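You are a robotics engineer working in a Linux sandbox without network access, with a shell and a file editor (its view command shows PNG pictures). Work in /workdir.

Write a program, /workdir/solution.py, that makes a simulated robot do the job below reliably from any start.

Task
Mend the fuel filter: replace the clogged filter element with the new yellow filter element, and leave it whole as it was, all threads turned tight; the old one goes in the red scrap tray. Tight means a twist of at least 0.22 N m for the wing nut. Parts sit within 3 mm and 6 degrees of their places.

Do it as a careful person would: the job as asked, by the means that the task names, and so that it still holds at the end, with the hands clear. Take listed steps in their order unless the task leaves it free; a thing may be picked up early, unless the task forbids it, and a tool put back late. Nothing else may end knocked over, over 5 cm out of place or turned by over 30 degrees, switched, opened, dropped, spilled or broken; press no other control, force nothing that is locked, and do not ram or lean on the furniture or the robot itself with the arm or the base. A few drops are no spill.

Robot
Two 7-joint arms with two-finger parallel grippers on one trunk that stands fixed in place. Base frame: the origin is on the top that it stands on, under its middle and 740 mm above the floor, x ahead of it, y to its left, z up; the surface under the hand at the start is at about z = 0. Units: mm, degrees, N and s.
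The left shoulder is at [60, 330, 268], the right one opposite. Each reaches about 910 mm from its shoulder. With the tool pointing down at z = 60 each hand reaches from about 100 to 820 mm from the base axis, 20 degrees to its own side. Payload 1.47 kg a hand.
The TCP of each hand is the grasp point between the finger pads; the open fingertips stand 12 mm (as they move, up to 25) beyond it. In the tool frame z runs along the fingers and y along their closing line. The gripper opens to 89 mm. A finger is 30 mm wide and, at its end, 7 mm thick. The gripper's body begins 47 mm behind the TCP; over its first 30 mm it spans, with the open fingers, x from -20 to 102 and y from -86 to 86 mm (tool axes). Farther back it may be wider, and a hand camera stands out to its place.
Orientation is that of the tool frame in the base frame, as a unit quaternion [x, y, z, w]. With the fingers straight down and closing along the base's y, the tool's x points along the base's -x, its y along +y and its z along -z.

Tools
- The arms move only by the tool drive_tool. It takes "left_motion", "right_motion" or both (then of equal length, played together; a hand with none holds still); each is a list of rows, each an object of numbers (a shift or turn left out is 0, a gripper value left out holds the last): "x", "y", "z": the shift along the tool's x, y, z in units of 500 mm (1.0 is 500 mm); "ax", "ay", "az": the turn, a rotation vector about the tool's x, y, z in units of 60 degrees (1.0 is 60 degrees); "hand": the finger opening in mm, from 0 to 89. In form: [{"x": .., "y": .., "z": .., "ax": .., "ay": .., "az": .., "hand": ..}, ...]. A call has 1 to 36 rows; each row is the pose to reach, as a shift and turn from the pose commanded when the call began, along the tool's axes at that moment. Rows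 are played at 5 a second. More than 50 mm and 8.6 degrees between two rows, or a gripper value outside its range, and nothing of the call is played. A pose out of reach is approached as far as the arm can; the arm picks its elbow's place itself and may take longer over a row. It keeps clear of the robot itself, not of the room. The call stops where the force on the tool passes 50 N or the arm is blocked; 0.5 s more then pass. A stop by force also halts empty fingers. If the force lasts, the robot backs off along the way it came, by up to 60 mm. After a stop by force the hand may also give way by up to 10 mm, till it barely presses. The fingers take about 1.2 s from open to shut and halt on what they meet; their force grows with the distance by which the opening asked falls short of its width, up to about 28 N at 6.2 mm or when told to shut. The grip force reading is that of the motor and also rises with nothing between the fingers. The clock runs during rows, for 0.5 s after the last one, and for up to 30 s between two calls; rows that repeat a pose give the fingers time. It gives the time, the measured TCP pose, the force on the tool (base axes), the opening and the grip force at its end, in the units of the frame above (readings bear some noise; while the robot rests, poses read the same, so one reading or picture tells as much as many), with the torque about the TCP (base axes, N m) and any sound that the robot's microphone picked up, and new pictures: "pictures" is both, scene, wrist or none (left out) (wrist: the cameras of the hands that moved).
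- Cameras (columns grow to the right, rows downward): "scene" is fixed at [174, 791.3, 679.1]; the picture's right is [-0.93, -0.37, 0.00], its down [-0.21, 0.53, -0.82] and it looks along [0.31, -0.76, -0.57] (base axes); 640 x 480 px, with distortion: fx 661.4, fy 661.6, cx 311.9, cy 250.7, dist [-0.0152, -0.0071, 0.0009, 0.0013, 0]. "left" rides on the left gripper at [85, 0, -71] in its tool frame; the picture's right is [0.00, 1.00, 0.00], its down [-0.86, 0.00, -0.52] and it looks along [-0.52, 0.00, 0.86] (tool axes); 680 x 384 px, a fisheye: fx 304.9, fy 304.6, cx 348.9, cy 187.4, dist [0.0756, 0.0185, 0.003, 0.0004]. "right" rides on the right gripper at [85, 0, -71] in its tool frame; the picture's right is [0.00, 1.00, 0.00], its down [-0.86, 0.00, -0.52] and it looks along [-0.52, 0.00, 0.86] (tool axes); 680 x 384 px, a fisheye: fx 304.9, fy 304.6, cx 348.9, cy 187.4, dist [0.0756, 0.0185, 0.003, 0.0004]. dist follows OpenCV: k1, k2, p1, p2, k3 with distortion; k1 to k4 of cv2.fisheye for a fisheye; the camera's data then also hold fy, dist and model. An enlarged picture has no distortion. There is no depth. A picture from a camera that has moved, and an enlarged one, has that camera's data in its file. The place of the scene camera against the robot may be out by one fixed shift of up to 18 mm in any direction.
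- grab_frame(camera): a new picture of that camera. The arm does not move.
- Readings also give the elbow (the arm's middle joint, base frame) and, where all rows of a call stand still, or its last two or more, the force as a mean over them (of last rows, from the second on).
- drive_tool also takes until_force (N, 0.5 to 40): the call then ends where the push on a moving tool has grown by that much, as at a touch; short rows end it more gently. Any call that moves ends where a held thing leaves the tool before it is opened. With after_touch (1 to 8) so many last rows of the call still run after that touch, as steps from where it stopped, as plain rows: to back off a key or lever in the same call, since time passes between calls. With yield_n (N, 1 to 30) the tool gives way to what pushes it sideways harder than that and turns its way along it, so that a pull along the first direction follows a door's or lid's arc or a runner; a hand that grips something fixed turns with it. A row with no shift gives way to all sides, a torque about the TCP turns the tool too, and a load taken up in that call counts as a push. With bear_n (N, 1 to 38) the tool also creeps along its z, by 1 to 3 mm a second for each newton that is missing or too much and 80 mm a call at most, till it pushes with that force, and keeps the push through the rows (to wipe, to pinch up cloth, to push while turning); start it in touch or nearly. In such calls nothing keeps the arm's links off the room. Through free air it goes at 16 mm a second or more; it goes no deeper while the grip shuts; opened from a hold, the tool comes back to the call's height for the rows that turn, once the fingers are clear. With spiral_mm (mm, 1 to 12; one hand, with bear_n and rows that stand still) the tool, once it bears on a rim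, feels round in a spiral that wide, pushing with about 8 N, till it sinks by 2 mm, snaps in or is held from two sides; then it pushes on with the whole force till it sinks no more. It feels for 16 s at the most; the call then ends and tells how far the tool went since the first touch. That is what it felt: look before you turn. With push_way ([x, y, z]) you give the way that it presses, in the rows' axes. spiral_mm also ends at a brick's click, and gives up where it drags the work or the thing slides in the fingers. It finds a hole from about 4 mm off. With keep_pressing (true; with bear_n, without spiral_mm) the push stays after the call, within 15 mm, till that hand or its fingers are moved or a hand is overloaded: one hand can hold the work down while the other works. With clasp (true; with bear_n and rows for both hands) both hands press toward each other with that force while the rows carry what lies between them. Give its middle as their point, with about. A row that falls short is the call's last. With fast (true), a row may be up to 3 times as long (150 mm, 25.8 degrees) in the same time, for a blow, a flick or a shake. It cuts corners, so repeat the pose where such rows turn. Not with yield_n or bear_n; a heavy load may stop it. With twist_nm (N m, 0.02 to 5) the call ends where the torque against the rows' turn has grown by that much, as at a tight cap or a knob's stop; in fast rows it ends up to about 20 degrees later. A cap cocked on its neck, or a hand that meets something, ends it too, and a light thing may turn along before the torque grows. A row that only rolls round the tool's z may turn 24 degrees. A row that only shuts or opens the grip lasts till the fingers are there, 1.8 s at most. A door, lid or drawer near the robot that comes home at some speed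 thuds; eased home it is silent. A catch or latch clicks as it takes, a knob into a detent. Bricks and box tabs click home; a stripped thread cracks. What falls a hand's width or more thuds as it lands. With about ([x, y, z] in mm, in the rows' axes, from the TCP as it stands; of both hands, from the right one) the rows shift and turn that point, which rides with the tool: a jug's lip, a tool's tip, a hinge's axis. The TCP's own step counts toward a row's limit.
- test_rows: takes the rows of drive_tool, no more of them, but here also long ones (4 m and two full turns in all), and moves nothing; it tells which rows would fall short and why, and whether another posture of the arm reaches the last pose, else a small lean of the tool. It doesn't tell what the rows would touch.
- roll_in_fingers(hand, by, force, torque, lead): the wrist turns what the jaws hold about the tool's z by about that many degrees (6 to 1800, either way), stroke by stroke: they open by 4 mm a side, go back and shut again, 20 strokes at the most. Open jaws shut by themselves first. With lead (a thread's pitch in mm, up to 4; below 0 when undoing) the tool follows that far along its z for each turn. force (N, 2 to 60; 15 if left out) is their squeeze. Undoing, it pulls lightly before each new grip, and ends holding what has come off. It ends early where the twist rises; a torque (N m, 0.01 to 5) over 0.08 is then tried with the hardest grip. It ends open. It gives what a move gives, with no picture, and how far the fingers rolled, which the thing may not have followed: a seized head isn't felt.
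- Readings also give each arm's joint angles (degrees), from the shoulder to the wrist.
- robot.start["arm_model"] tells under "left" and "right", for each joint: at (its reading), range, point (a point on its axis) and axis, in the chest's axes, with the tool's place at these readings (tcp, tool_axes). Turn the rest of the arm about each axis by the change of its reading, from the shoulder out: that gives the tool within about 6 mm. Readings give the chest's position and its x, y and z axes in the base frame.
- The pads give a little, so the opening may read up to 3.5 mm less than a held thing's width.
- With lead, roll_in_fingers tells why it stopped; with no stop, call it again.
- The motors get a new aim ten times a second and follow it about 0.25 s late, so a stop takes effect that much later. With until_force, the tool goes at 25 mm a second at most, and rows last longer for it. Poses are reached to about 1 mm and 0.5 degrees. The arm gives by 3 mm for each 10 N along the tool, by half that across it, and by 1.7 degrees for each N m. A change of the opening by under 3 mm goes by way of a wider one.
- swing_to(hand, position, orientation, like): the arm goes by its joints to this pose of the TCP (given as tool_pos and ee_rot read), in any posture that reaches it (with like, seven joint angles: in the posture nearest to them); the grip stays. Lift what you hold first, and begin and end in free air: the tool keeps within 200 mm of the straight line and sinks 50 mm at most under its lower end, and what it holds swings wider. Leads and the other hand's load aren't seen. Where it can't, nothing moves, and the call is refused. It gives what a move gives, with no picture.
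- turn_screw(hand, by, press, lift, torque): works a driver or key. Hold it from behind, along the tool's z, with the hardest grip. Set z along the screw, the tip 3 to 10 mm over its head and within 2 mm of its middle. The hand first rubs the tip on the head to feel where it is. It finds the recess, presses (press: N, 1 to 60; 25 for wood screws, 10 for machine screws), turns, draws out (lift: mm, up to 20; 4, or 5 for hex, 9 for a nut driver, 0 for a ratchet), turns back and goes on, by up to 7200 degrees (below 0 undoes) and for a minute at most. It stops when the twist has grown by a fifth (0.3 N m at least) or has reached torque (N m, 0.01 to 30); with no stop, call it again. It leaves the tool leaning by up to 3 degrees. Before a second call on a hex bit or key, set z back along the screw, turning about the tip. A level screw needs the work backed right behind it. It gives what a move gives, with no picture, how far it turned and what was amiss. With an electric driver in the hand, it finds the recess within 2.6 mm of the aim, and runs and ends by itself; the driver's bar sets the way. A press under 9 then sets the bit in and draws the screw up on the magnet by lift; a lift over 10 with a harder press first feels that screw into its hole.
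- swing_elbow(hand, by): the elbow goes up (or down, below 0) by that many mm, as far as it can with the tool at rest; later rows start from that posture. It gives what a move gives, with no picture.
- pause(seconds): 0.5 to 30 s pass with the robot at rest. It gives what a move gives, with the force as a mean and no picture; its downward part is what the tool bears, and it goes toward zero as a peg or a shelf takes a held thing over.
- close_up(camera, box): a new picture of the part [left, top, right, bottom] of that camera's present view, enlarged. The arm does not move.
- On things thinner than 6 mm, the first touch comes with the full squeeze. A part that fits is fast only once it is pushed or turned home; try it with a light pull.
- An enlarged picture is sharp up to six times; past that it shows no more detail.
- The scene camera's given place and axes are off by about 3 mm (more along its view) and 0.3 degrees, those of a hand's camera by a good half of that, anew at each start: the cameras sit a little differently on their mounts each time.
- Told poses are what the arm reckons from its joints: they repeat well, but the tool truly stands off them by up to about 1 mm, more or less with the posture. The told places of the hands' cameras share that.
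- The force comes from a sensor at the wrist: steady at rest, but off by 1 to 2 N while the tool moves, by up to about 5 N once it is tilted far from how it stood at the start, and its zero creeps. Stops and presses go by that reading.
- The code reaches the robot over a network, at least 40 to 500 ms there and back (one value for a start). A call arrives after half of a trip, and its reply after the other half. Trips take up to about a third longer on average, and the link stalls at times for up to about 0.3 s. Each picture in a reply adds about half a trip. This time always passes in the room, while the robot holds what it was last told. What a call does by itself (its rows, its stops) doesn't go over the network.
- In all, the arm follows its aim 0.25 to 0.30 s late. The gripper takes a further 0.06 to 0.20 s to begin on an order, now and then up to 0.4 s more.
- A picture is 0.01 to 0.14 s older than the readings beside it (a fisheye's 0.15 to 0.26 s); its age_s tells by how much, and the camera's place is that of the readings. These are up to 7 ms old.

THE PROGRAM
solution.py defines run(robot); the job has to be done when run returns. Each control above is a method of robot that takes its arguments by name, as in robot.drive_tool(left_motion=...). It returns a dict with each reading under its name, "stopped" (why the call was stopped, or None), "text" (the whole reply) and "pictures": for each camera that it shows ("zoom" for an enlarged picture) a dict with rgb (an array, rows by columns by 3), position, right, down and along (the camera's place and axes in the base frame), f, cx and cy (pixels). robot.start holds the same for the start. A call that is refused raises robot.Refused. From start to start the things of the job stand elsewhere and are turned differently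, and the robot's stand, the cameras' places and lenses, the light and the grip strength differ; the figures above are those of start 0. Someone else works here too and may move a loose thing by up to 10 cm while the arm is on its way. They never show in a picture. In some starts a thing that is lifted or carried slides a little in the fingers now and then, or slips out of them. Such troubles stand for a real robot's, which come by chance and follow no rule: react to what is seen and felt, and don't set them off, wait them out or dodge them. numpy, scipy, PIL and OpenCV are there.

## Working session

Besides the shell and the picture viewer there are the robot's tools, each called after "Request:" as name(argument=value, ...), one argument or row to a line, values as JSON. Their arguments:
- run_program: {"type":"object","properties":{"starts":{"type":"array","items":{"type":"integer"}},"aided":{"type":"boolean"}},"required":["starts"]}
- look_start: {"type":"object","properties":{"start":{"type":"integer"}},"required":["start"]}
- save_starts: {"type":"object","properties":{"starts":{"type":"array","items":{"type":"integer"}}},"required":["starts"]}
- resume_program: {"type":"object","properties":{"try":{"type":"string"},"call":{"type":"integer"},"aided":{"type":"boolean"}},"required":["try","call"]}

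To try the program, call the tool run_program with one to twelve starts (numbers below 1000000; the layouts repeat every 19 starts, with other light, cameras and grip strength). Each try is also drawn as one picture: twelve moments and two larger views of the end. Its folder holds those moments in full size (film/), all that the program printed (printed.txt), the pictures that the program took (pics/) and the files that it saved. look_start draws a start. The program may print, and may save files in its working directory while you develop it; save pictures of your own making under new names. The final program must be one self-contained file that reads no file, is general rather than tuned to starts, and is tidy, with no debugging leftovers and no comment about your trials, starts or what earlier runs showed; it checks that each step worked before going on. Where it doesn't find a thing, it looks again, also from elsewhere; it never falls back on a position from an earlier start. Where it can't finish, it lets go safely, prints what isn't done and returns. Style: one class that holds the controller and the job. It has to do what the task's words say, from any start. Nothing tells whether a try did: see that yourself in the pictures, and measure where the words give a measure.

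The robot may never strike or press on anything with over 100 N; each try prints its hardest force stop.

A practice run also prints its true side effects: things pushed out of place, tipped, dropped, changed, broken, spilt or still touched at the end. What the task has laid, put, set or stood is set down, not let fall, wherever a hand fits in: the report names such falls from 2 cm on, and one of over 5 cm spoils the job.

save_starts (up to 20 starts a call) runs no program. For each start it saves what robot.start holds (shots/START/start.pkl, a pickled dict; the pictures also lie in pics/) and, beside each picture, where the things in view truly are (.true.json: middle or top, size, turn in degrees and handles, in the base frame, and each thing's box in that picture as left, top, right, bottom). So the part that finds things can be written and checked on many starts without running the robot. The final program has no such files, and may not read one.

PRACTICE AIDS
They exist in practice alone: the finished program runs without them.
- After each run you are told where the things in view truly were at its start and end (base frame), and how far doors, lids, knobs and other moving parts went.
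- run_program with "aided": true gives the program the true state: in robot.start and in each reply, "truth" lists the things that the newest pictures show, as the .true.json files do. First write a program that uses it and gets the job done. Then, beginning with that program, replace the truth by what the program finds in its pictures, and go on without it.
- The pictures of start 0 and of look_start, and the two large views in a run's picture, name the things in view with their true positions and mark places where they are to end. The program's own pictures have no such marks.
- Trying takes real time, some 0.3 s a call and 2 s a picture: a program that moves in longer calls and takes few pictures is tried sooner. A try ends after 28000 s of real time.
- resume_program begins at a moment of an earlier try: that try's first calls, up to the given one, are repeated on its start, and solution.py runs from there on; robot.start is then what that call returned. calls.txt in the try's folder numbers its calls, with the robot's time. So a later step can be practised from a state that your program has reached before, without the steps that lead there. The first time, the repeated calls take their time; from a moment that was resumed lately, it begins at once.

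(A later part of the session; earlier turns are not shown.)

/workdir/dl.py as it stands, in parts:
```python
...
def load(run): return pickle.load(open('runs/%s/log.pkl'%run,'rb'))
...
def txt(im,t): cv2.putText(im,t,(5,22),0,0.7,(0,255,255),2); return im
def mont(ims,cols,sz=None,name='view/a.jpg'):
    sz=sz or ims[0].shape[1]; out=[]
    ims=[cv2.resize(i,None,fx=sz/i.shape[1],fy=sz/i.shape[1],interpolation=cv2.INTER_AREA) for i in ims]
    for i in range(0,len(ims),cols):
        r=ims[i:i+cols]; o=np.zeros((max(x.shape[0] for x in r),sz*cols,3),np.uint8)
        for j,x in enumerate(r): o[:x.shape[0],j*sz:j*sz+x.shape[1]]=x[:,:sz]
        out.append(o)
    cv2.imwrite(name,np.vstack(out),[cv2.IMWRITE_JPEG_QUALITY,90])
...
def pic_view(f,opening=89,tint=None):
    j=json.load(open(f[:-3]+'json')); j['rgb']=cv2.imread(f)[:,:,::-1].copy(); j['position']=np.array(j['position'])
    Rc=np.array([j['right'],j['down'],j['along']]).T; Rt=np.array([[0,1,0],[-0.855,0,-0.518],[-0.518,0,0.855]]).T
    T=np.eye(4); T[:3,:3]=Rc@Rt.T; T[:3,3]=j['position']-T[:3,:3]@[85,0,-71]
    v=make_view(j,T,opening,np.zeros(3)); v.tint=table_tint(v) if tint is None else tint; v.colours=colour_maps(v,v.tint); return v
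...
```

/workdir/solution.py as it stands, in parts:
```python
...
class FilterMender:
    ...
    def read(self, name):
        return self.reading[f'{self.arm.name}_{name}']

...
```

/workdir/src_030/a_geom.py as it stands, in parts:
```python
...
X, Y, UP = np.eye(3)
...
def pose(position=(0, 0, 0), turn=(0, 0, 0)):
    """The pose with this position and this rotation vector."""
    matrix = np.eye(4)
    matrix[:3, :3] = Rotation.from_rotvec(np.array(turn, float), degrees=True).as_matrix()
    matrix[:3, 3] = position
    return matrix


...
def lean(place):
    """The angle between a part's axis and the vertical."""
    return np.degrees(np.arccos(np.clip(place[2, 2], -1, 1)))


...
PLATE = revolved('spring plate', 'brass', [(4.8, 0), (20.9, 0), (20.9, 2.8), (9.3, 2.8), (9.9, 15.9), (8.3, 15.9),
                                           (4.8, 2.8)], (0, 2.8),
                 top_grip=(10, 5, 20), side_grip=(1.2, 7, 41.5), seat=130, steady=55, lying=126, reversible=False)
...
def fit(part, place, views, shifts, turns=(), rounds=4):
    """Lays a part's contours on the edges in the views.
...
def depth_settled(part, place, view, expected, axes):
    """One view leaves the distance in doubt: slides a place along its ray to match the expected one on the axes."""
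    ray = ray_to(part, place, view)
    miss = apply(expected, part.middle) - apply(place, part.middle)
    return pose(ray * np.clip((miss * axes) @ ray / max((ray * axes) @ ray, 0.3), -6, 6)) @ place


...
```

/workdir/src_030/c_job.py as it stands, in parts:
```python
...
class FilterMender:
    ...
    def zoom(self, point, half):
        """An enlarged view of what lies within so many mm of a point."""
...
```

View /workdir/view/a.jpg

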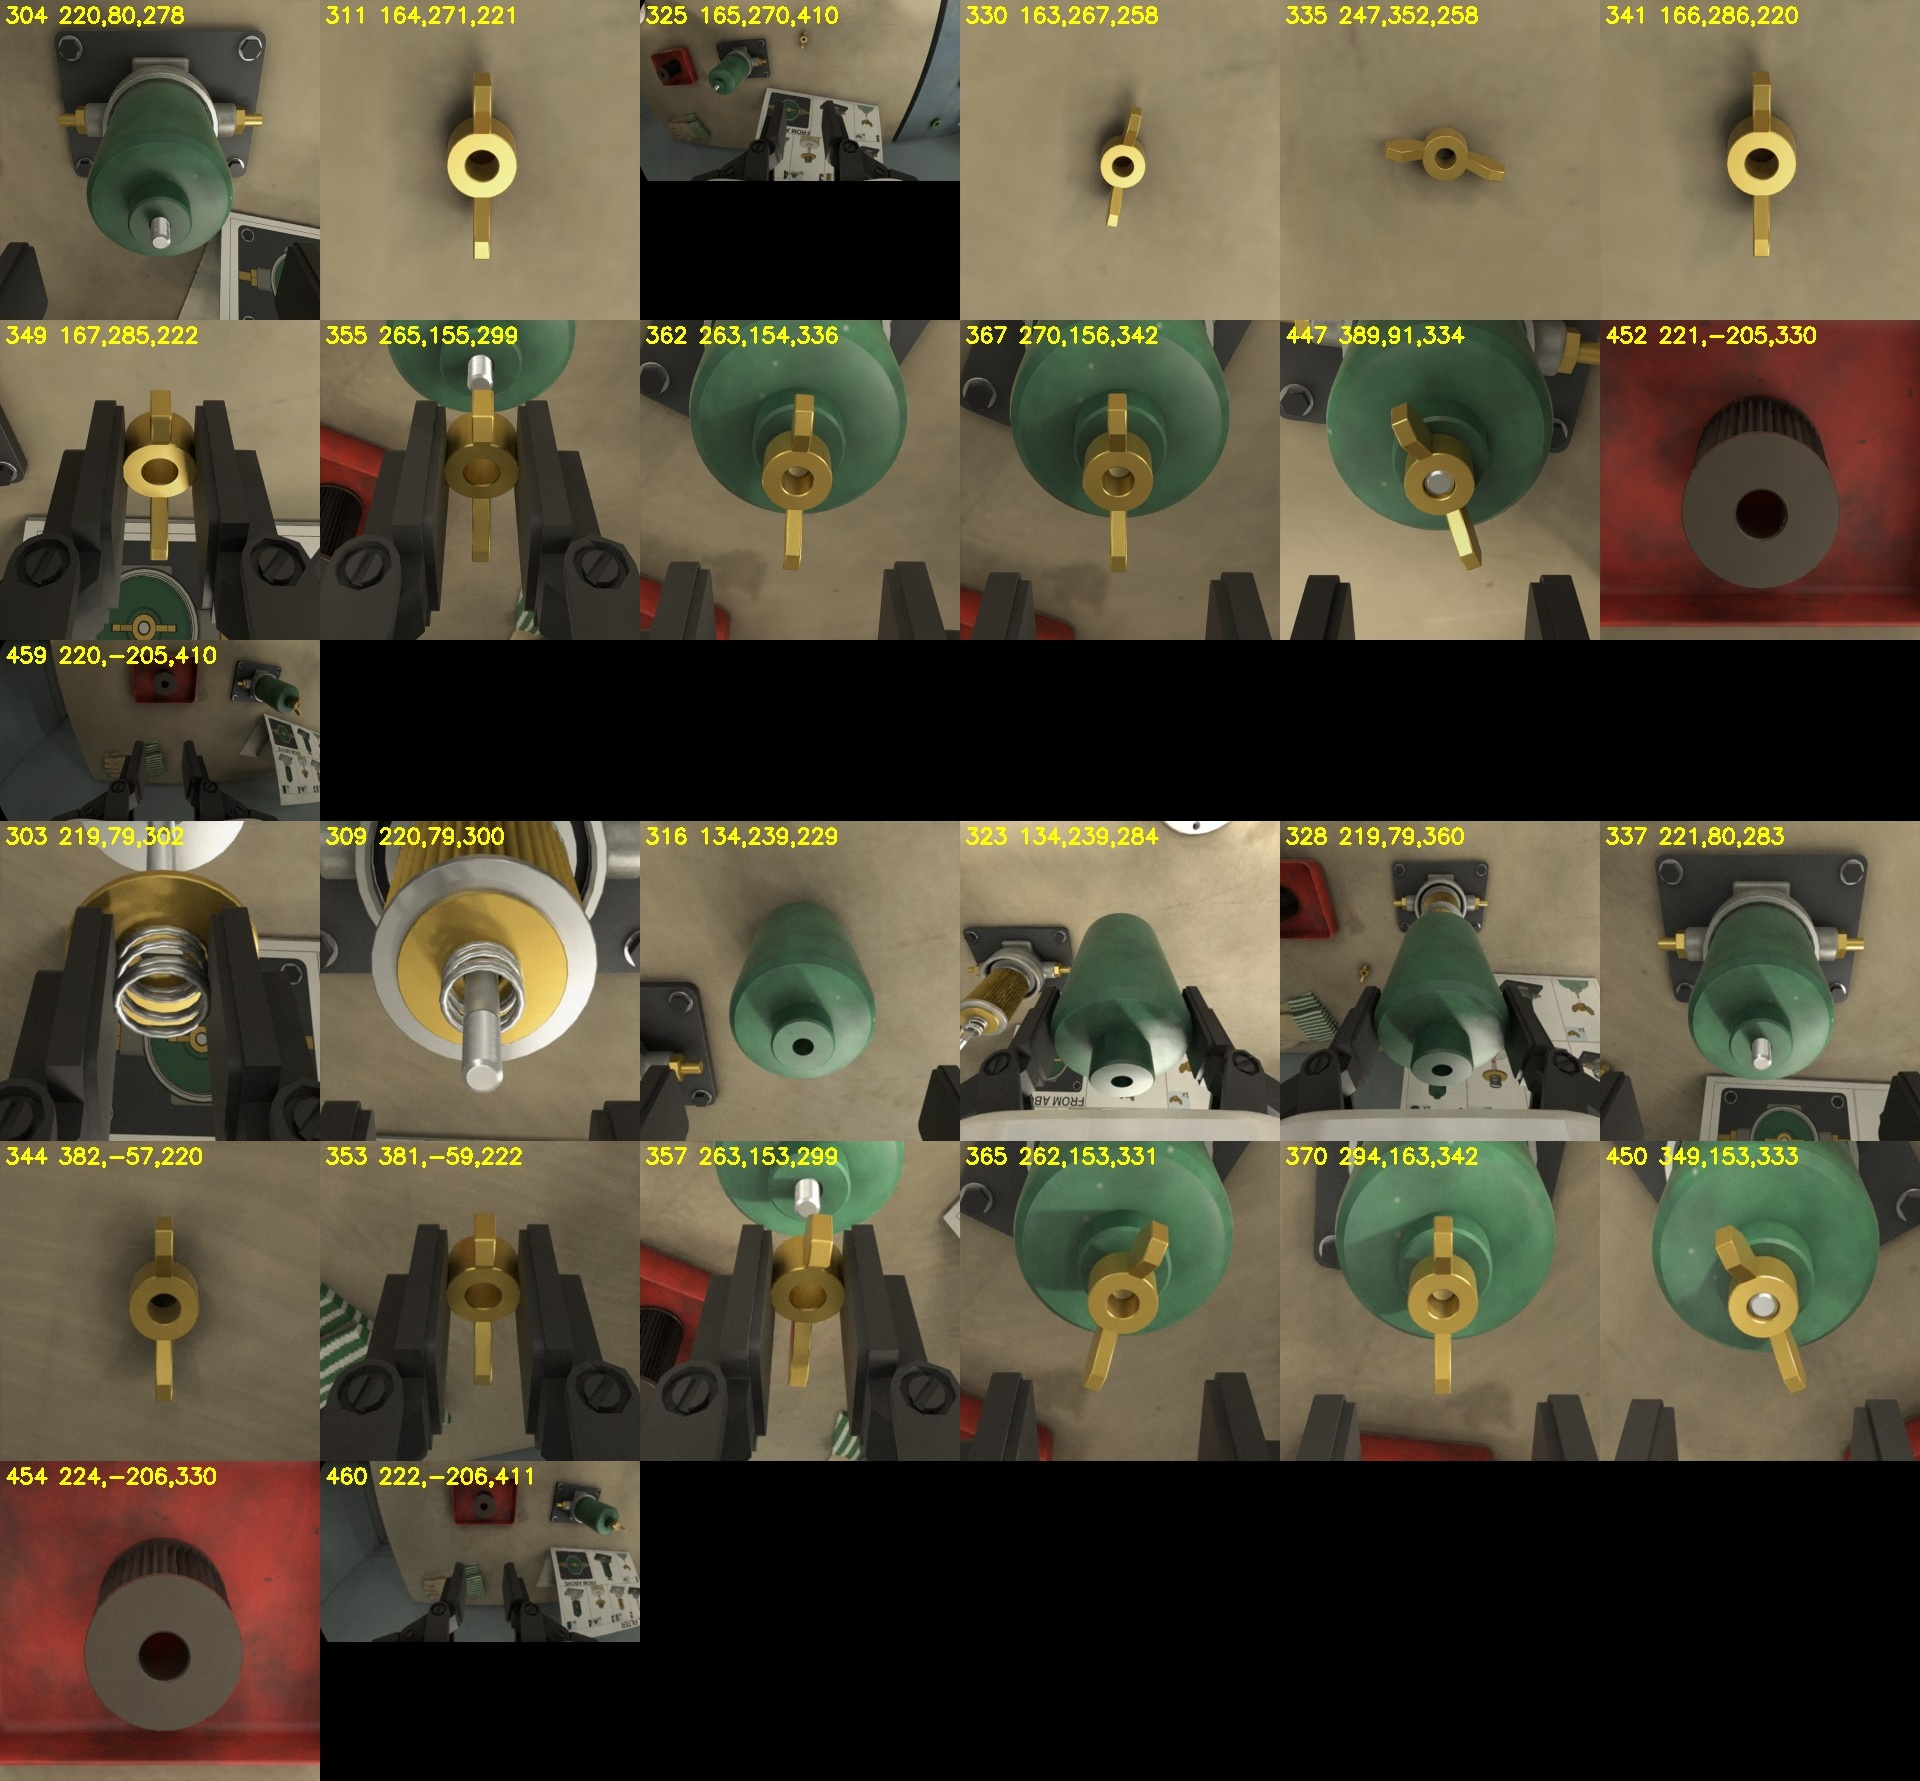

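Request:
run_program(
  starts=[3005,3008,3009,3011,3012,3013,3014,3015,3016,3017,3019,3020],
  aided=false,
)

```text
start 3005: the program ran to its end; ended at 984 s after 646 calls; force stops 0; side effects: none; picture: runs/031_start3005/film.png
truly, at the start (base frame, mm): yellow filter element middle [177.0, 318.0, 36.0], turned -22.0 degrees; filter canister middle [305.0, 130.0, 108.0], turned -90.0 degrees; wing nut middle [305.0, 130.0, 177.0], turned -90.0 degrees; red scrap tray top [305.0, -155.0, 4.0], turned -90.0 degrees; leaflet middle [524.0, 349.0, 133.0], turned -77.0 degrees
truly, at the end (base frame, mm): yellow filter element middle [305.0, 130.0, 94.0], turned -127.0 degrees; filter canister middle [306.0, 130.0, 108.0], turned -119.0 degrees; wing nut middle [305.0, 130.0, 177.0], turned -89.0 degrees; clogged filter element middle [305.0, -156.0, 40.0], turned -90.0 degrees; red scrap tray top [305.0, -155.0, 4.0], turned -90.0 degrees; leaflet middle [524.0, 349.0, 133.0], turned -77.0 degrees; scrap tray middle [305.0, -155.0, 18.0], turned -90.0 degrees
Trying again: the canister slipped out of the fingers.
Trying again: the wing nut slipped out of the fingers.
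The filter is mended.

start 3008: the program ran to its end; ended at 680 s after 397 calls; force stops 0; side effects: none; picture: runs/031_start3008/film.png
truly, at the start (base frame, mm): yellow filter element middle [387.0, 196.0, 36.0], turned -100.0 degrees; filter canister middle [305.0, 80.0, 108.0], turned -90.0 degrees; wing nut middle [305.0, 80.0, 177.0], turned -90.0 degrees; red scrap tray top [305.0, -205.0, 4.0], turned -90.0 degrees; scrap tray middle [305.0, -205.0, 18.0], turned -90.0 degrees
truly, at the end (base frame, mm): yellow filter element middle [305.0, 81.0, 94.0], turned -101.0 degrees; filter canister middle [306.0, 80.0, 108.0], turned -90.0 degrees; wing nut middle [305.0, 80.0, 177.0], turned -94.0 degrees; clogged filter element middle [306.0, -206.0, 40.0], turned -90.0 degrees; red scrap tray top [305.0, -205.0, 4.0], turned -90.0 degrees; scrap tray middle [305.0, -205.0, 18.0], turned -90.0 degrees
The filter is mended.

start 3009: the program ran to its end; ended at 822 s after 438 calls; force stops 0; side effects: none; picture: runs/031_start3009/film.png
truly, at the start (base frame, mm): yellow filter element middle [168.0, 243.0, 36.0], turned 1.0 degrees; filter canister middle [255.0, 30.0, 108.0], turned -90.0 degrees; wing nut middle [255.0, 30.0, 177.0], turned -90.0 degrees; red scrap tray top [255.0, -255.0, 4.0], turned -90.0 degrees; leaflet middle [550.0, 80.0, 133.0], turned -75.0 degrees; scrap tray middle [255.0, -255.0, 18.0], turned -90.0 degrees
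truly, at the end (base frame, mm): yellow filter element middle [255.0, 30.0, 94.0], turned 0.0 degrees; filter canister middle [256.0, 30.0, 108.0], turned -90.0 degrees; wing nut middle [255.0, 30.0, 177.0], turned -91.0 degrees; clogged filter element middle [256.0, -256.0, 40.0], turned -90.0 degrees; red scrap tray top [255.0, -255.0, 4.0], turned -90.0 degrees; scrap tray middle [255.0, -255.0, 18.0], turned -90.0 degrees
Trying again: the fingers missed the spring plate.
The filter is mended.

start 3011: the program ran to its end; ended at 666 s after 419 calls; force stops 0; side effects: none; picture: runs/031_start3011/film.png
truly, at the start (base frame, mm): yellow filter element middle [344.0, 364.0, 36.0], turned -103.0 degrees; filter canister middle [305.0, 130.0, 108.0], turned -90.0 degrees; wing nut middle [305.0, 130.0, 177.0], turned -90.0 degrees; red scrap tray top [305.0, -155.0, 4.0], turned -90.0 degrees
truly, at the end (base frame, mm): yellow filter element middle [304.0, 130.0, 94.0], turned -103.0 degrees; filter canister middle [305.0, 131.0, 108.0], turned -90.0 degrees; wing nut middle [305.0, 130.0, 177.0], turned -88.0 degrees; clogged filter element middle [304.0, -156.0, 40.0], turned -90.0 degrees; red scrap tray top [305.0, -155.0, 4.0], turned -90.0 degrees; scrap tray middle [305.0, -155.0, 18.0], turned -90.0 degrees
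The filter is mended.

start 3012: the program ran to its end; ended at 738 s after 458 calls; force stops 0; side effects: none; picture: runs/031_start3012/film.png
truly, at the start (base frame, mm): yellow filter element middle [291.0, 302.0, 36.0], turned 160.0 degrees; filter canister middle [305.0, 130.0, 108.0], turned -90.0 degrees; wing nut middle [305.0, 130.0, 177.0], turned -90.0 degrees; red scrap tray top [305.0, -155.0, 4.0], turned -90.0 degrees; leaflet middle [541.0, 380.0, 133.0], turned -71.0 degrees
truly, at the end (base frame, mm): yellow filter element middle [306.0, 130.0, 94.0], turned 147.0 degrees; filter canister middle [305.0, 131.0, 108.0], turned -91.0 degrees; wing nut middle [305.0, 130.0, 177.0], turned -89.0 degrees; clogged filter element middle [307.0, -155.0, 40.0], turned -90.0 degrees; red scrap tray top [305.0, -155.0, 4.0], turned -90.0 degrees; leaflet middle [541.0, 380.0, 133.0], turned -71.0 degrees; scrap tray middle [305.0, -155.0, 18.0], turned -90.0 degrees
Trying again: the fingers met something on the way to the new element.
The filter is mended.

start 3013: the program ran to its end; ended at 703 s after 388 calls; force stops 0; side effects: none; picture: runs/031_start3013/film.png
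truly, at the start (base frame, mm): yellow filter element middle [209.0, 266.0, 36.0], turned -102.0 degrees; filter canister middle [305.0, -20.0, 108.0], turned -90.0 degrees; wing nut middle [305.0, -20.0, 177.0], turned -90.0 degrees; red scrap tray top [305.0, -305.0, 4.0], turned -90.0 degrees; leaflet middle [536.0, -24.0, 133.0], turned -92.0 degrees; scrap tray middle [305.0, -305.0, 18.0], turned -90.0 degrees
truly, at the end (base frame, mm): yellow filter element middle [306.0, -19.0, 94.0], turned -133.0 degrees; filter canister middle [306.0, -20.0, 108.0], turned -92.0 degrees; wing nut middle [305.0, -20.0, 177.0], turned -88.0 degrees; clogged filter element middle [305.0, -306.0, 40.0], turned -92.0 degrees; red scrap tray top [305.0, -305.0, 4.0], turned -90.0 degrees; scrap tray middle [305.0, -305.0, 18.0], turned -90.0 degrees
The filter is mended.

start 3014: the program ran to its end; ended at 654 s after 383 calls; force stops 0; side effects: none; picture: runs/031_start3014/film.png
truly, at the start (base frame, mm): yellow filter element middle [288.0, 289.0, 36.0], turned 115.0 degrees; filter canister middle [305.0, 80.0, 108.0], turned -90.0 degrees; wing nut middle [305.0, 80.0, 177.0], turned -90.0 degrees; red scrap tray top [305.0, -205.0, 4.0], turned -90.0 degrees; leaflet middle [534.0, 98.0, 133.0], turned -99.0 degrees; scrap tray middle [305.0, -205.0, 18.0], turned -90.0 degrees
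truly, at the end (base frame, mm): yellow filter element middle [306.0, 80.0, 94.0], turned 116.0 degrees; filter canister middle [306.0, 80.0, 108.0], turned -90.0 degrees; wing nut middle [305.0, 80.0, 177.0], turned -102.0 degrees; clogged filter element middle [306.0, -208.0, 40.0], turned -90.0 degrees; red scrap tray top [305.0, -205.0, 4.0], turned -90.0 degrees; scrap tray middle [305.0, -205.0, 18.0], turned -90.0 degrees
The filter is mended.

start 3015: the program ran to its end; ended at 775 s after 471 calls; force stops 0; side effects: none; picture: runs/031_start3015/film.png
truly, at the start (base frame, mm): yellow filter element middle [290.0, 231.0, 36.0], turned -38.0 degrees; filter canister middle [305.0, 30.0, 108.0], turned -90.0 degrees; wing nut middle [305.0, 30.0, 177.0], turned -90.0 degrees; red scrap tray top [305.0, -255.0, 4.0], turned -90.0 degrees
truly, at the end (base frame, mm): yellow filter element middle [305.0, 30.0, 94.0], turned -38.0 degrees; filter canister middle [306.0, 30.0, 108.0], turned -90.0 degrees; wing nut middle [305.0, 30.0, 177.0], turned -88.0 degrees; clogged filter element middle [307.0, -257.0, 40.0], turned -90.0 degrees; red scrap tray top [305.0, -255.0, 4.0], turned -90.0 degrees; scrap tray middle [305.0, -255.0, 18.0], turned -90.0 degrees
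Trying again: the fingers missed the wing nut.
The filter is mended.

start 3016: the program ran to its end; ended at 750 s after 387 calls; force stops 0; side effects: none; picture: runs/031_start3016/film.png
truly, at the start (base frame, mm): yellow filter element middle [245.0, 202.0, 36.0], turned -141.0 degrees; filter canister middle [305.0, -20.0, 108.0], turned -90.0 degrees; wing nut middle [305.0, -20.0, 177.0], turned -90.0 degrees; red scrap tray top [305.0, -305.0, 4.0], turned -90.0 degrees; scrap tray middle [305.0, -305.0, 18.0], turned -90.0 degrees; leaflet middle [526.0, 183.0, 133.0], turned -78.0 degrees
truly, at the end (base frame, mm): yellow filter element middle [306.0, -20.0, 94.0], turned -141.0 degrees; filter canister middle [306.0, -19.0, 108.0], turned -90.0 degrees; wing nut middle [305.0, -20.0, 177.0], turned -90.0 degrees; clogged filter element middle [306.0, -306.0, 40.0], turned -90.0 degrees; red scrap tray top [305.0, -305.0, 4.0], turned -90.0 degrees; scrap tray middle [305.0, -305.0, 18.0], turned -90.0 degrees
The filter is mended.

start 3017: the program ran to its end; ended at 793 s after 432 calls; force stops 0; side effects: none; picture: runs/031_start3017/film.png
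truly, at the start (base frame, mm): yellow filter element middle [190.0, 181.0, 36.0], turned -143.0 degrees; filter canister middle [255.0, 30.0, 108.0], turned -90.0 degrees; wing nut middle [255.0, 30.0, 177.0], turned -90.0 degrees; red scrap tray top [255.0, -255.0, 4.0], turned -90.0 degrees; leaflet middle [492.0, 180.0, 133.0], turned -81.0 degrees; scrap tray middle [255.0, -255.0, 18.0], turned -90.0 degrees
truly, at the end (base frame, mm): yellow filter element middle [256.0, 30.0, 94.0], turned -142.0 degrees; filter canister middle [256.0, 31.0, 108.0], turned -90.0 degrees; wing nut middle [255.0, 30.0, 177.0], turned -86.0 degrees; clogged filter element middle [255.0, -257.0, 40.0], turned -89.0 degrees; red scrap tray top [255.0, -255.0, 4.0], turned -90.0 degrees; scrap tray middle [255.0, -255.0, 18.0], turned -90.0 degrees
The filter is mended.

start 3019: the program ran to its end; ended at 723 s after 424 calls; force stops 0; side effects: none; picture: runs/031_start3019/film.png
truly, at the start (base frame, mm): yellow filter element middle [198.0, 323.0, 36.0], turned 118.0 degrees; filter canister middle [305.0, 130.0, 108.0], turned -90.0 degrees; wing nut middle [305.0, 130.0, 177.0], turned -90.0 degrees; red scrap tray top [305.0, -155.0, 4.0], turned -90.0 degrees; leaflet middle [575.0, 334.0, 133.0], turned -106.0 degrees; scrap tray middle [305.0, -155.0, 18.0], turned -90.0 degrees
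truly, at the end (base frame, mm): yellow filter element middle [304.0, 130.0, 94.0], turned -101.0 degrees; filter canister middle [305.0, 130.0, 108.0], turned -90.0 degrees; wing nut middle [305.0, 130.0, 177.0], turned -91.0 degrees; clogged filter element middle [308.0, -156.0, 40.0], turned -90.0 degrees; red scrap tray top [305.0, -155.0, 4.0], turned -90.0 degrees; leaflet middle [575.0, 334.0, 133.0], turned -106.0 degrees; scrap tray middle [305.0, -155.0, 18.0], turned -90.0 degrees
The filter is mended.

start 3020: the program ran to its end; ended at 668 s after 382 calls; force stops 0; side effects: none; picture: runs/031_start3020/film.png
truly, at the start (base frame, mm): yellow filter element middle [370.0, 169.0, 36.0], turned 45.0 degrees; filter canister middle [255.0, 130.0, 108.0], turned -90.0 degrees; wing nut middle [255.0, 130.0, 177.0], turned -90.0 degrees; red scrap tray top [255.0, -155.0, 4.0], turned -90.0 degrees; leaflet middle [586.0, 279.0, 133.0], turned -85.0 degrees; scrap tray middle [255.0, -155.0, 18.0], turned -90.0 degrees
truly, at the end (base frame, mm): yellow filter element middle [255.0, 130.0, 94.0], turned 0.0 degrees; filter canister middle [255.0, 131.0, 108.0], turned -90.0 degrees; wing nut middle [255.0, 130.0, 177.0], turned -89.0 degrees; clogged filter element middle [257.0, -156.0, 40.0], turned -90.0 degrees; red scrap tray top [255.0, -155.0, 4.0], turned -90.0 degrees; scrap tray middle [255.0, -155.0, 18.0], turned -90.0 degrees; leaflet middle [586.0, 279.0, 133.0], turned -85.0 degrees
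The filter is mended.
```

```bash
cd /workdir && rm -f view/a.jpg view/b.jpg; cat > t31.py <<'EOF'
from dl import *
runs=sorted(glob.glob('runs/03[01]_start*')); ims=[]; ends=[]
for r in runs:
    fs=[f for f in sorted(glob.glob(r+'/pics/*zoom.png'))]
    J=[json.load(open(f[:-3]+'json')) for f in fs]
    # the stud's place: from the last nut picture before the tray check
    best=None
    ax=None
    for f,j in list(zip(fs,J))[::-1]:
        p=np.array(j['position']); a=np.array(j['along'])
        if ax is None and 325<p[2]<345 and f!=fs[-1]:
            ax=(p+a*(177-p[2])/a[2])[:2]; nutpic=f; break
    cands=[]
    for f,j in zip(fs,J):
        p=np.array(j['position']); a=np.array(j['along']); hit=(p+a*(138-p[2])/a[2])[:2]
        if norm(hit-ax)<4 and 290<p[2]<310: cands.append(f)
    f=cands[-1]; v=pic_view(f,33,np.array([140,125,105.]))
    E=pose((*ax,130)); P,q=fit(PLATE,E,[v],[2*X,2*Y,3*UP],[3*X,3*Y]); P=depth_settled(PLATE,P,v,E,X+Y)
    print(r[-4:],f[-12:],'plate foot z %.1f lean %.1f q %.2f'%(P[2,3],lean(P),q))
    ims+= [txt(cv2.imread(f),r[-4:]),cv2.imread(nutpic)]
    ends.append(txt(cv2.imread(sorted(glob.glob(r+'/film/*.png'))[-1]),r[-4:]))
mont(ims,8,230); mont(ends,6,320,'view/b.jpg')
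EOF
python3 t31.py
```

```text
Traceback (most recent call last):
  File "/workdir/t31.py", line 17, in <module>
    f=cands[-1]; v=pic_view(f,33,np.array([140,125,105.]))
      ~~~~~^^^^
IndexError: list index out of range
```

View /workdir/view/a.jpg

```text
The path /workdir/view/a.jpg does not exist. Please provide a valid path.
```

View /workdir/view/b.jpg

```text
The path /workdir/view/b.jpg does not exist. Please provide a valid path.
```

```bash
cd /workdir && cat > t31.py <<'EOF'
from dl import *
AX={3002:(305,180),3003:(305,180),3004:(305,80),3006:(305,80),3007:(305,80),3010:(305,80),3005:(305,130),3008:(305,80),3009:(255,30),3011:(305,130),3012:(305,130),3013:(305,-20),3014:(305,80),3015:(305,30),3016:(305,-20),3017:(255,30),3019:(305,130),3020:(255,130)}
runs=sorted(glob.glob('runs/03[01]_start*')); ims=[]; ends=[]
for r in runs:
    ax=np.array(AX[int(r[-4:])],float); fs=sorted(glob.glob(r+'/pics/*zoom.png')); plates=[]; nuts=[]
    for f in fs:
        j=json.load(open(f[:-3]+'json')); w,h=cv2.imread(f).shape[1::-1]; p=np.array(j['position'])
        a=np.array(j['along'])+(w/2-j['cx'])/j['f']*np.array(j['right'])+(h/2-j['cy'])/j['f']*np.array(j['down'])
        for z,out in ((138,plates),(177,nuts)):
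            if norm((p+a*(z-p[2])/a[2])[:2]-ax)<5: out.append(f)
    f=plates[-1]; v=pic_view(f,33,np.array([140,125,105.]))
    E=pose((*ax,130)); P,q=fit(PLATE,E,[v],[2*X,2*Y,3*UP],[3*X,3*Y])
    print(r[-4:],f[-12:],'plate',P[:3,3].round(1),'lean %.1f q %.2f'%(lean(P),q))
    ims+= [txt(cv2.resize(cv2.imread(f),(230,230),interpolation=cv2.INTER_AREA),r[-4:]),cv2.imread(nuts[-1])]
    ends.append(txt(cv2.imread(sorted(glob.glob(r+'/film/*.png'))[-1]),r[-4:]))
mont(ims,8,230); mont(ends,6,320,'view/b.jpg')
EOF
python3 t31.py
```

```text
3002 314_zoom.png plate [304.6 179.2 130.3] lean 0.3 q 0.39
3003 307_zoom.png plate [303.3 181.  132.7] lean 0.6 q 0.37
3004 277_zoom.png plate [304.   79.6 130.1] lean 0.2 q 0.43
3006 282_zoom.png plate [305.   80.9 129.9] lean 0.7 q 0.41
3007 309_zoom.png plate [304.4  80.2 131.1] lean 0.2 q 0.33
3010 284_zoom.png plate [306.7  80.3 131.2] lean 0.1 q 0.40
3005 474_zoom.png plate [307.6 129.5 131.1] lean 0.6 q 0.40
3008 279_zoom.png plate [304.5  80.  133.4] lean 0.4 q 0.38
3009 315_zoom.png plate [256.5  29.1 130.3] lean 0.2 q 0.35
3011 309_zoom.png plate [306.8 131.2 126.4] lean 0.6 q 0.38
3012 356_zoom.png plate [305.7 129.8 127.9] lean 0.0 q 0.42
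3013 289_zoom.png plate [306.7 -20.7 130.6] lean 1.3 q 0.40
3014 280_zoom.png plate [306.5  77.9 131.5] lean 0.8 q 0.38
3015 279_zoom.png plate [307.8  26.9 127.9] lean 1.6 q 0.41
3016 284_zoom.png plate [304.5 -21.9 127.8] lean 0.8 q 0.43
3017 280_zoom.png plate [255.4  29.6 128.1] lean 1.7 q 0.41
3019 316_zoom.png plate [305.  131.1 131.2] lean 0.1 q 0.38
3020 276_zoom.png plate [254.4 131.5 127.8] lean 1.5 q 0.43
```

View /workdir/view/a.jpg

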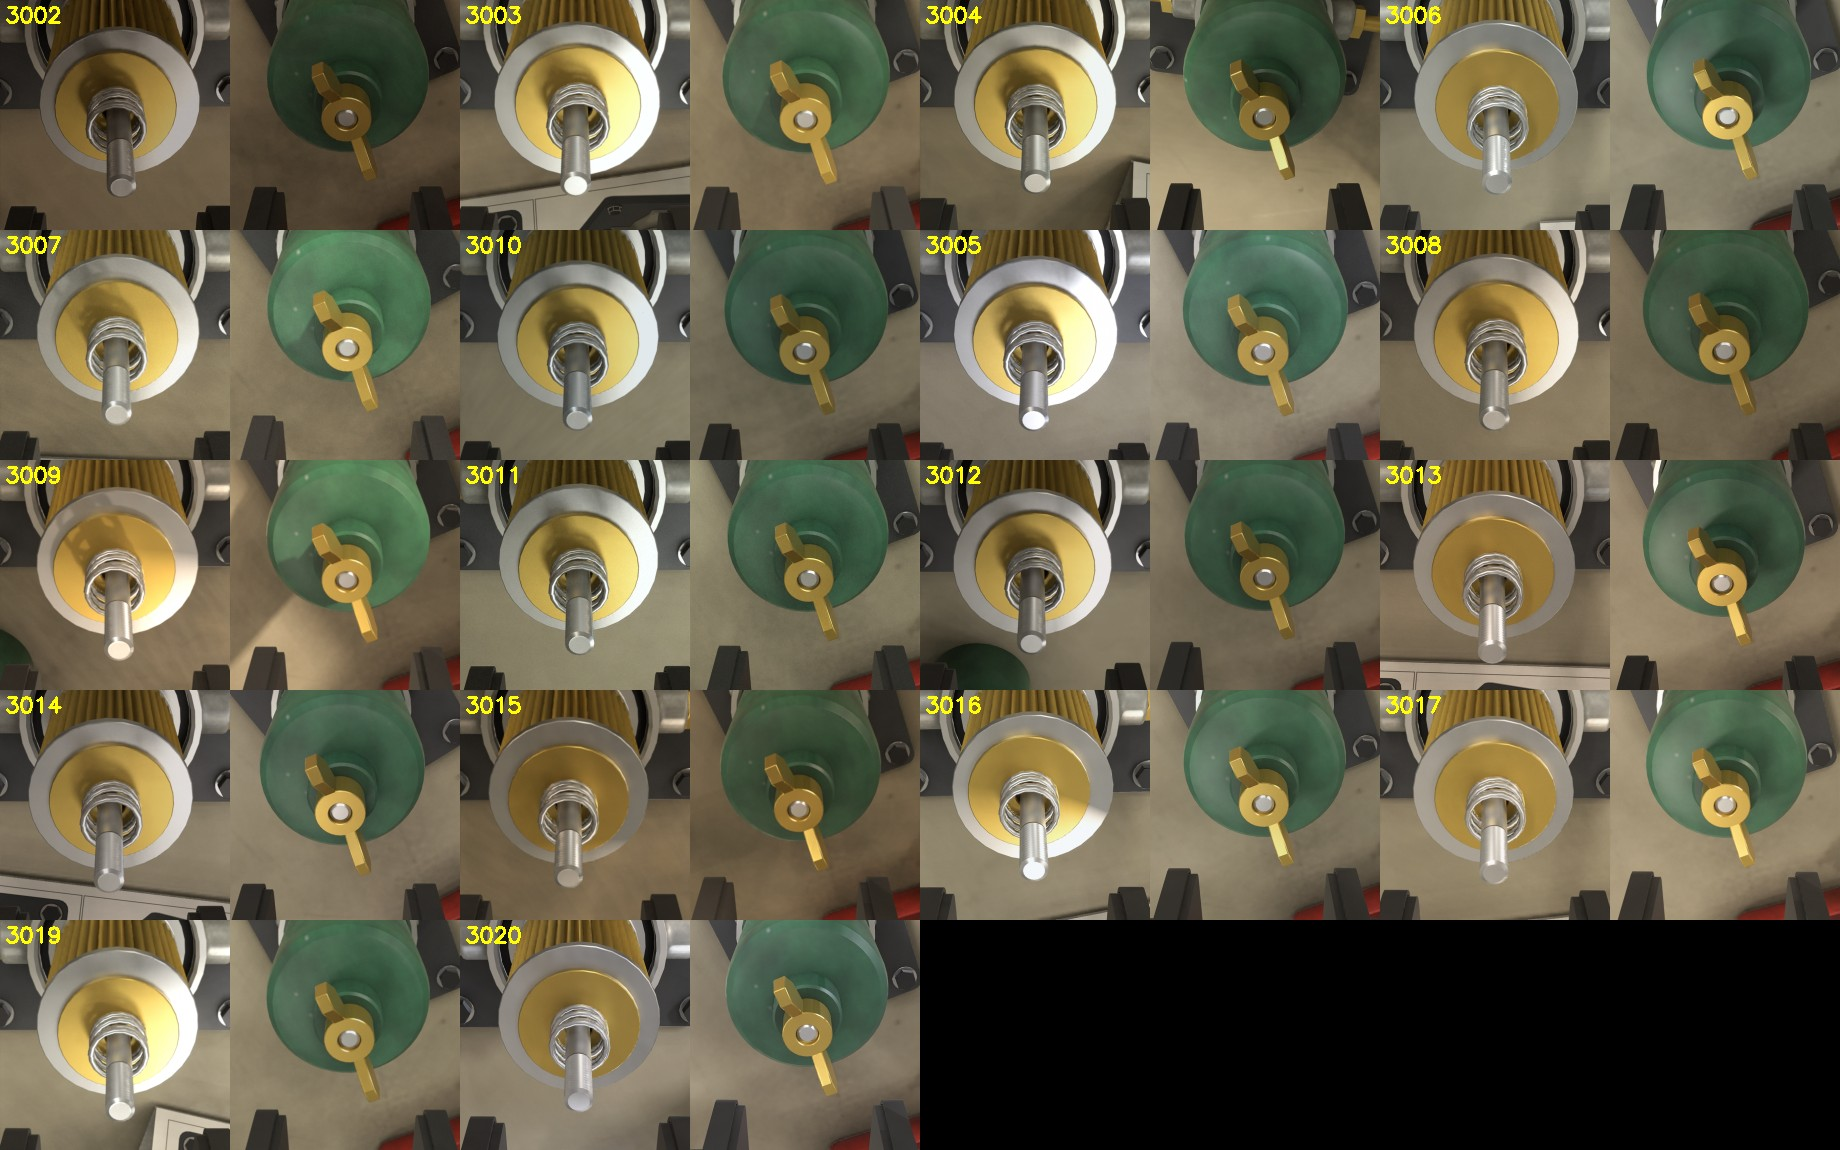

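View /workdir/view/b.jpg

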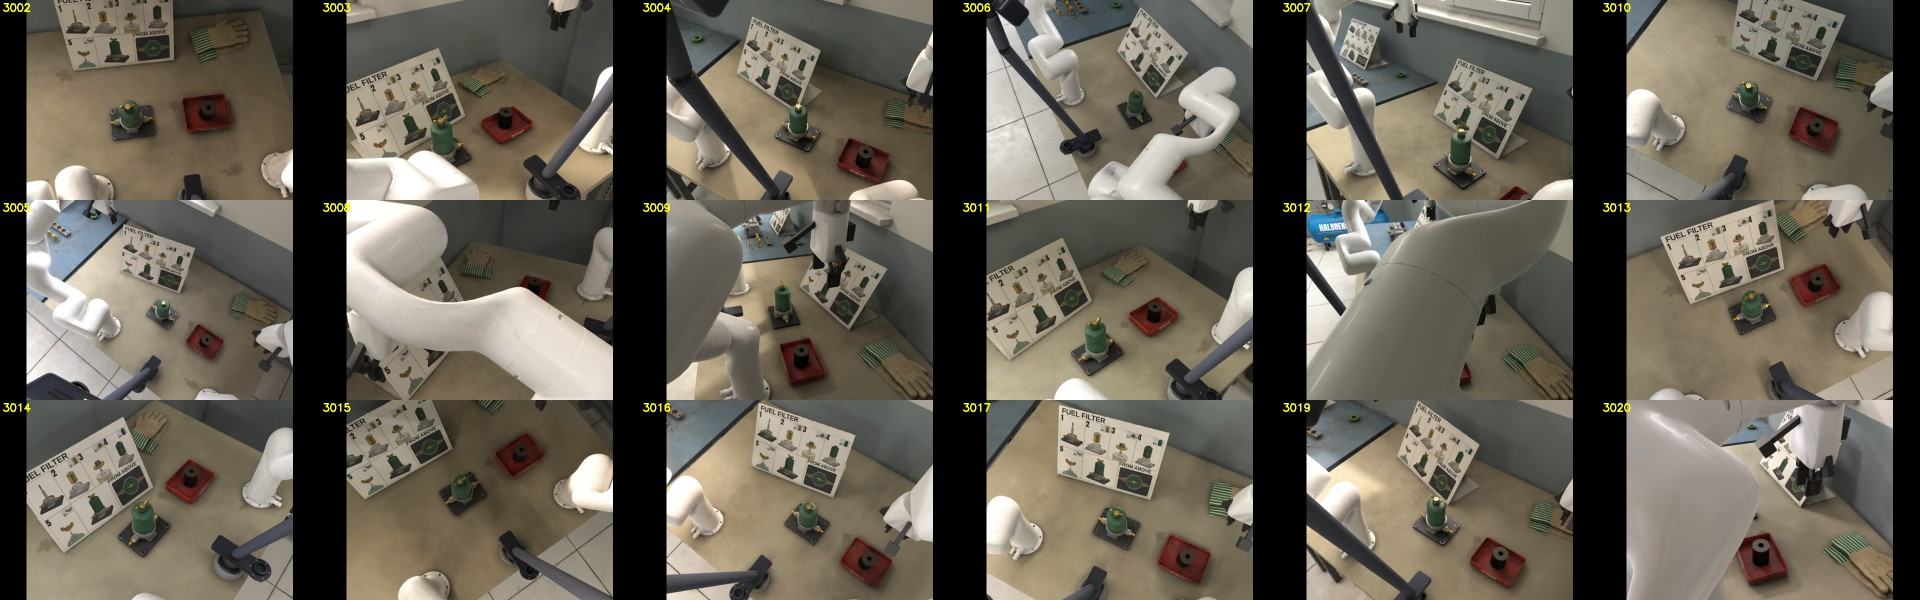

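```bash
cd /workdir && ls -la solution.py && wc -l solution.py && python3 -c "
import ast,sys
src=open('solution.py').read()
t=ast.parse(src)
print('classes:',[n.name for n in t.body if isinstance(n,ast.ClassDef)])
print('has run:',any(isinstance(n,ast.FunctionDef) and n.name=='run' for n in t.body))
print('imports:',[ast.unparse(n) for n in t.body if isinstance(n,(ast.Import,ast.ImportFrom))])
" && echo '--- file access / truth use / leftovers:' && grep -nE "open\(|pickle|np\.load|np\.save|imread|imwrite|truth|TODO|DEBUG|debug" solution.py; echo "grep rc=$?"
```

```text
-rw-r--r-- 1 agent agent 75418 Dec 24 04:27 solution.py
1473 solution.py
classes: ['FilterMender']
has run: True
imports: ['import contextlib', 'import itertools', 'from types import SimpleNamespace', 'import cv2', 'import numpy as np', 'from numpy.linalg import inv, norm', 'from scipy import ndimage', 'from scipy.spatial import cKDTree', 'from scipy.spatial.transform import Rotation']
--- file access / truth use / leftovers:
grep rc=1
```

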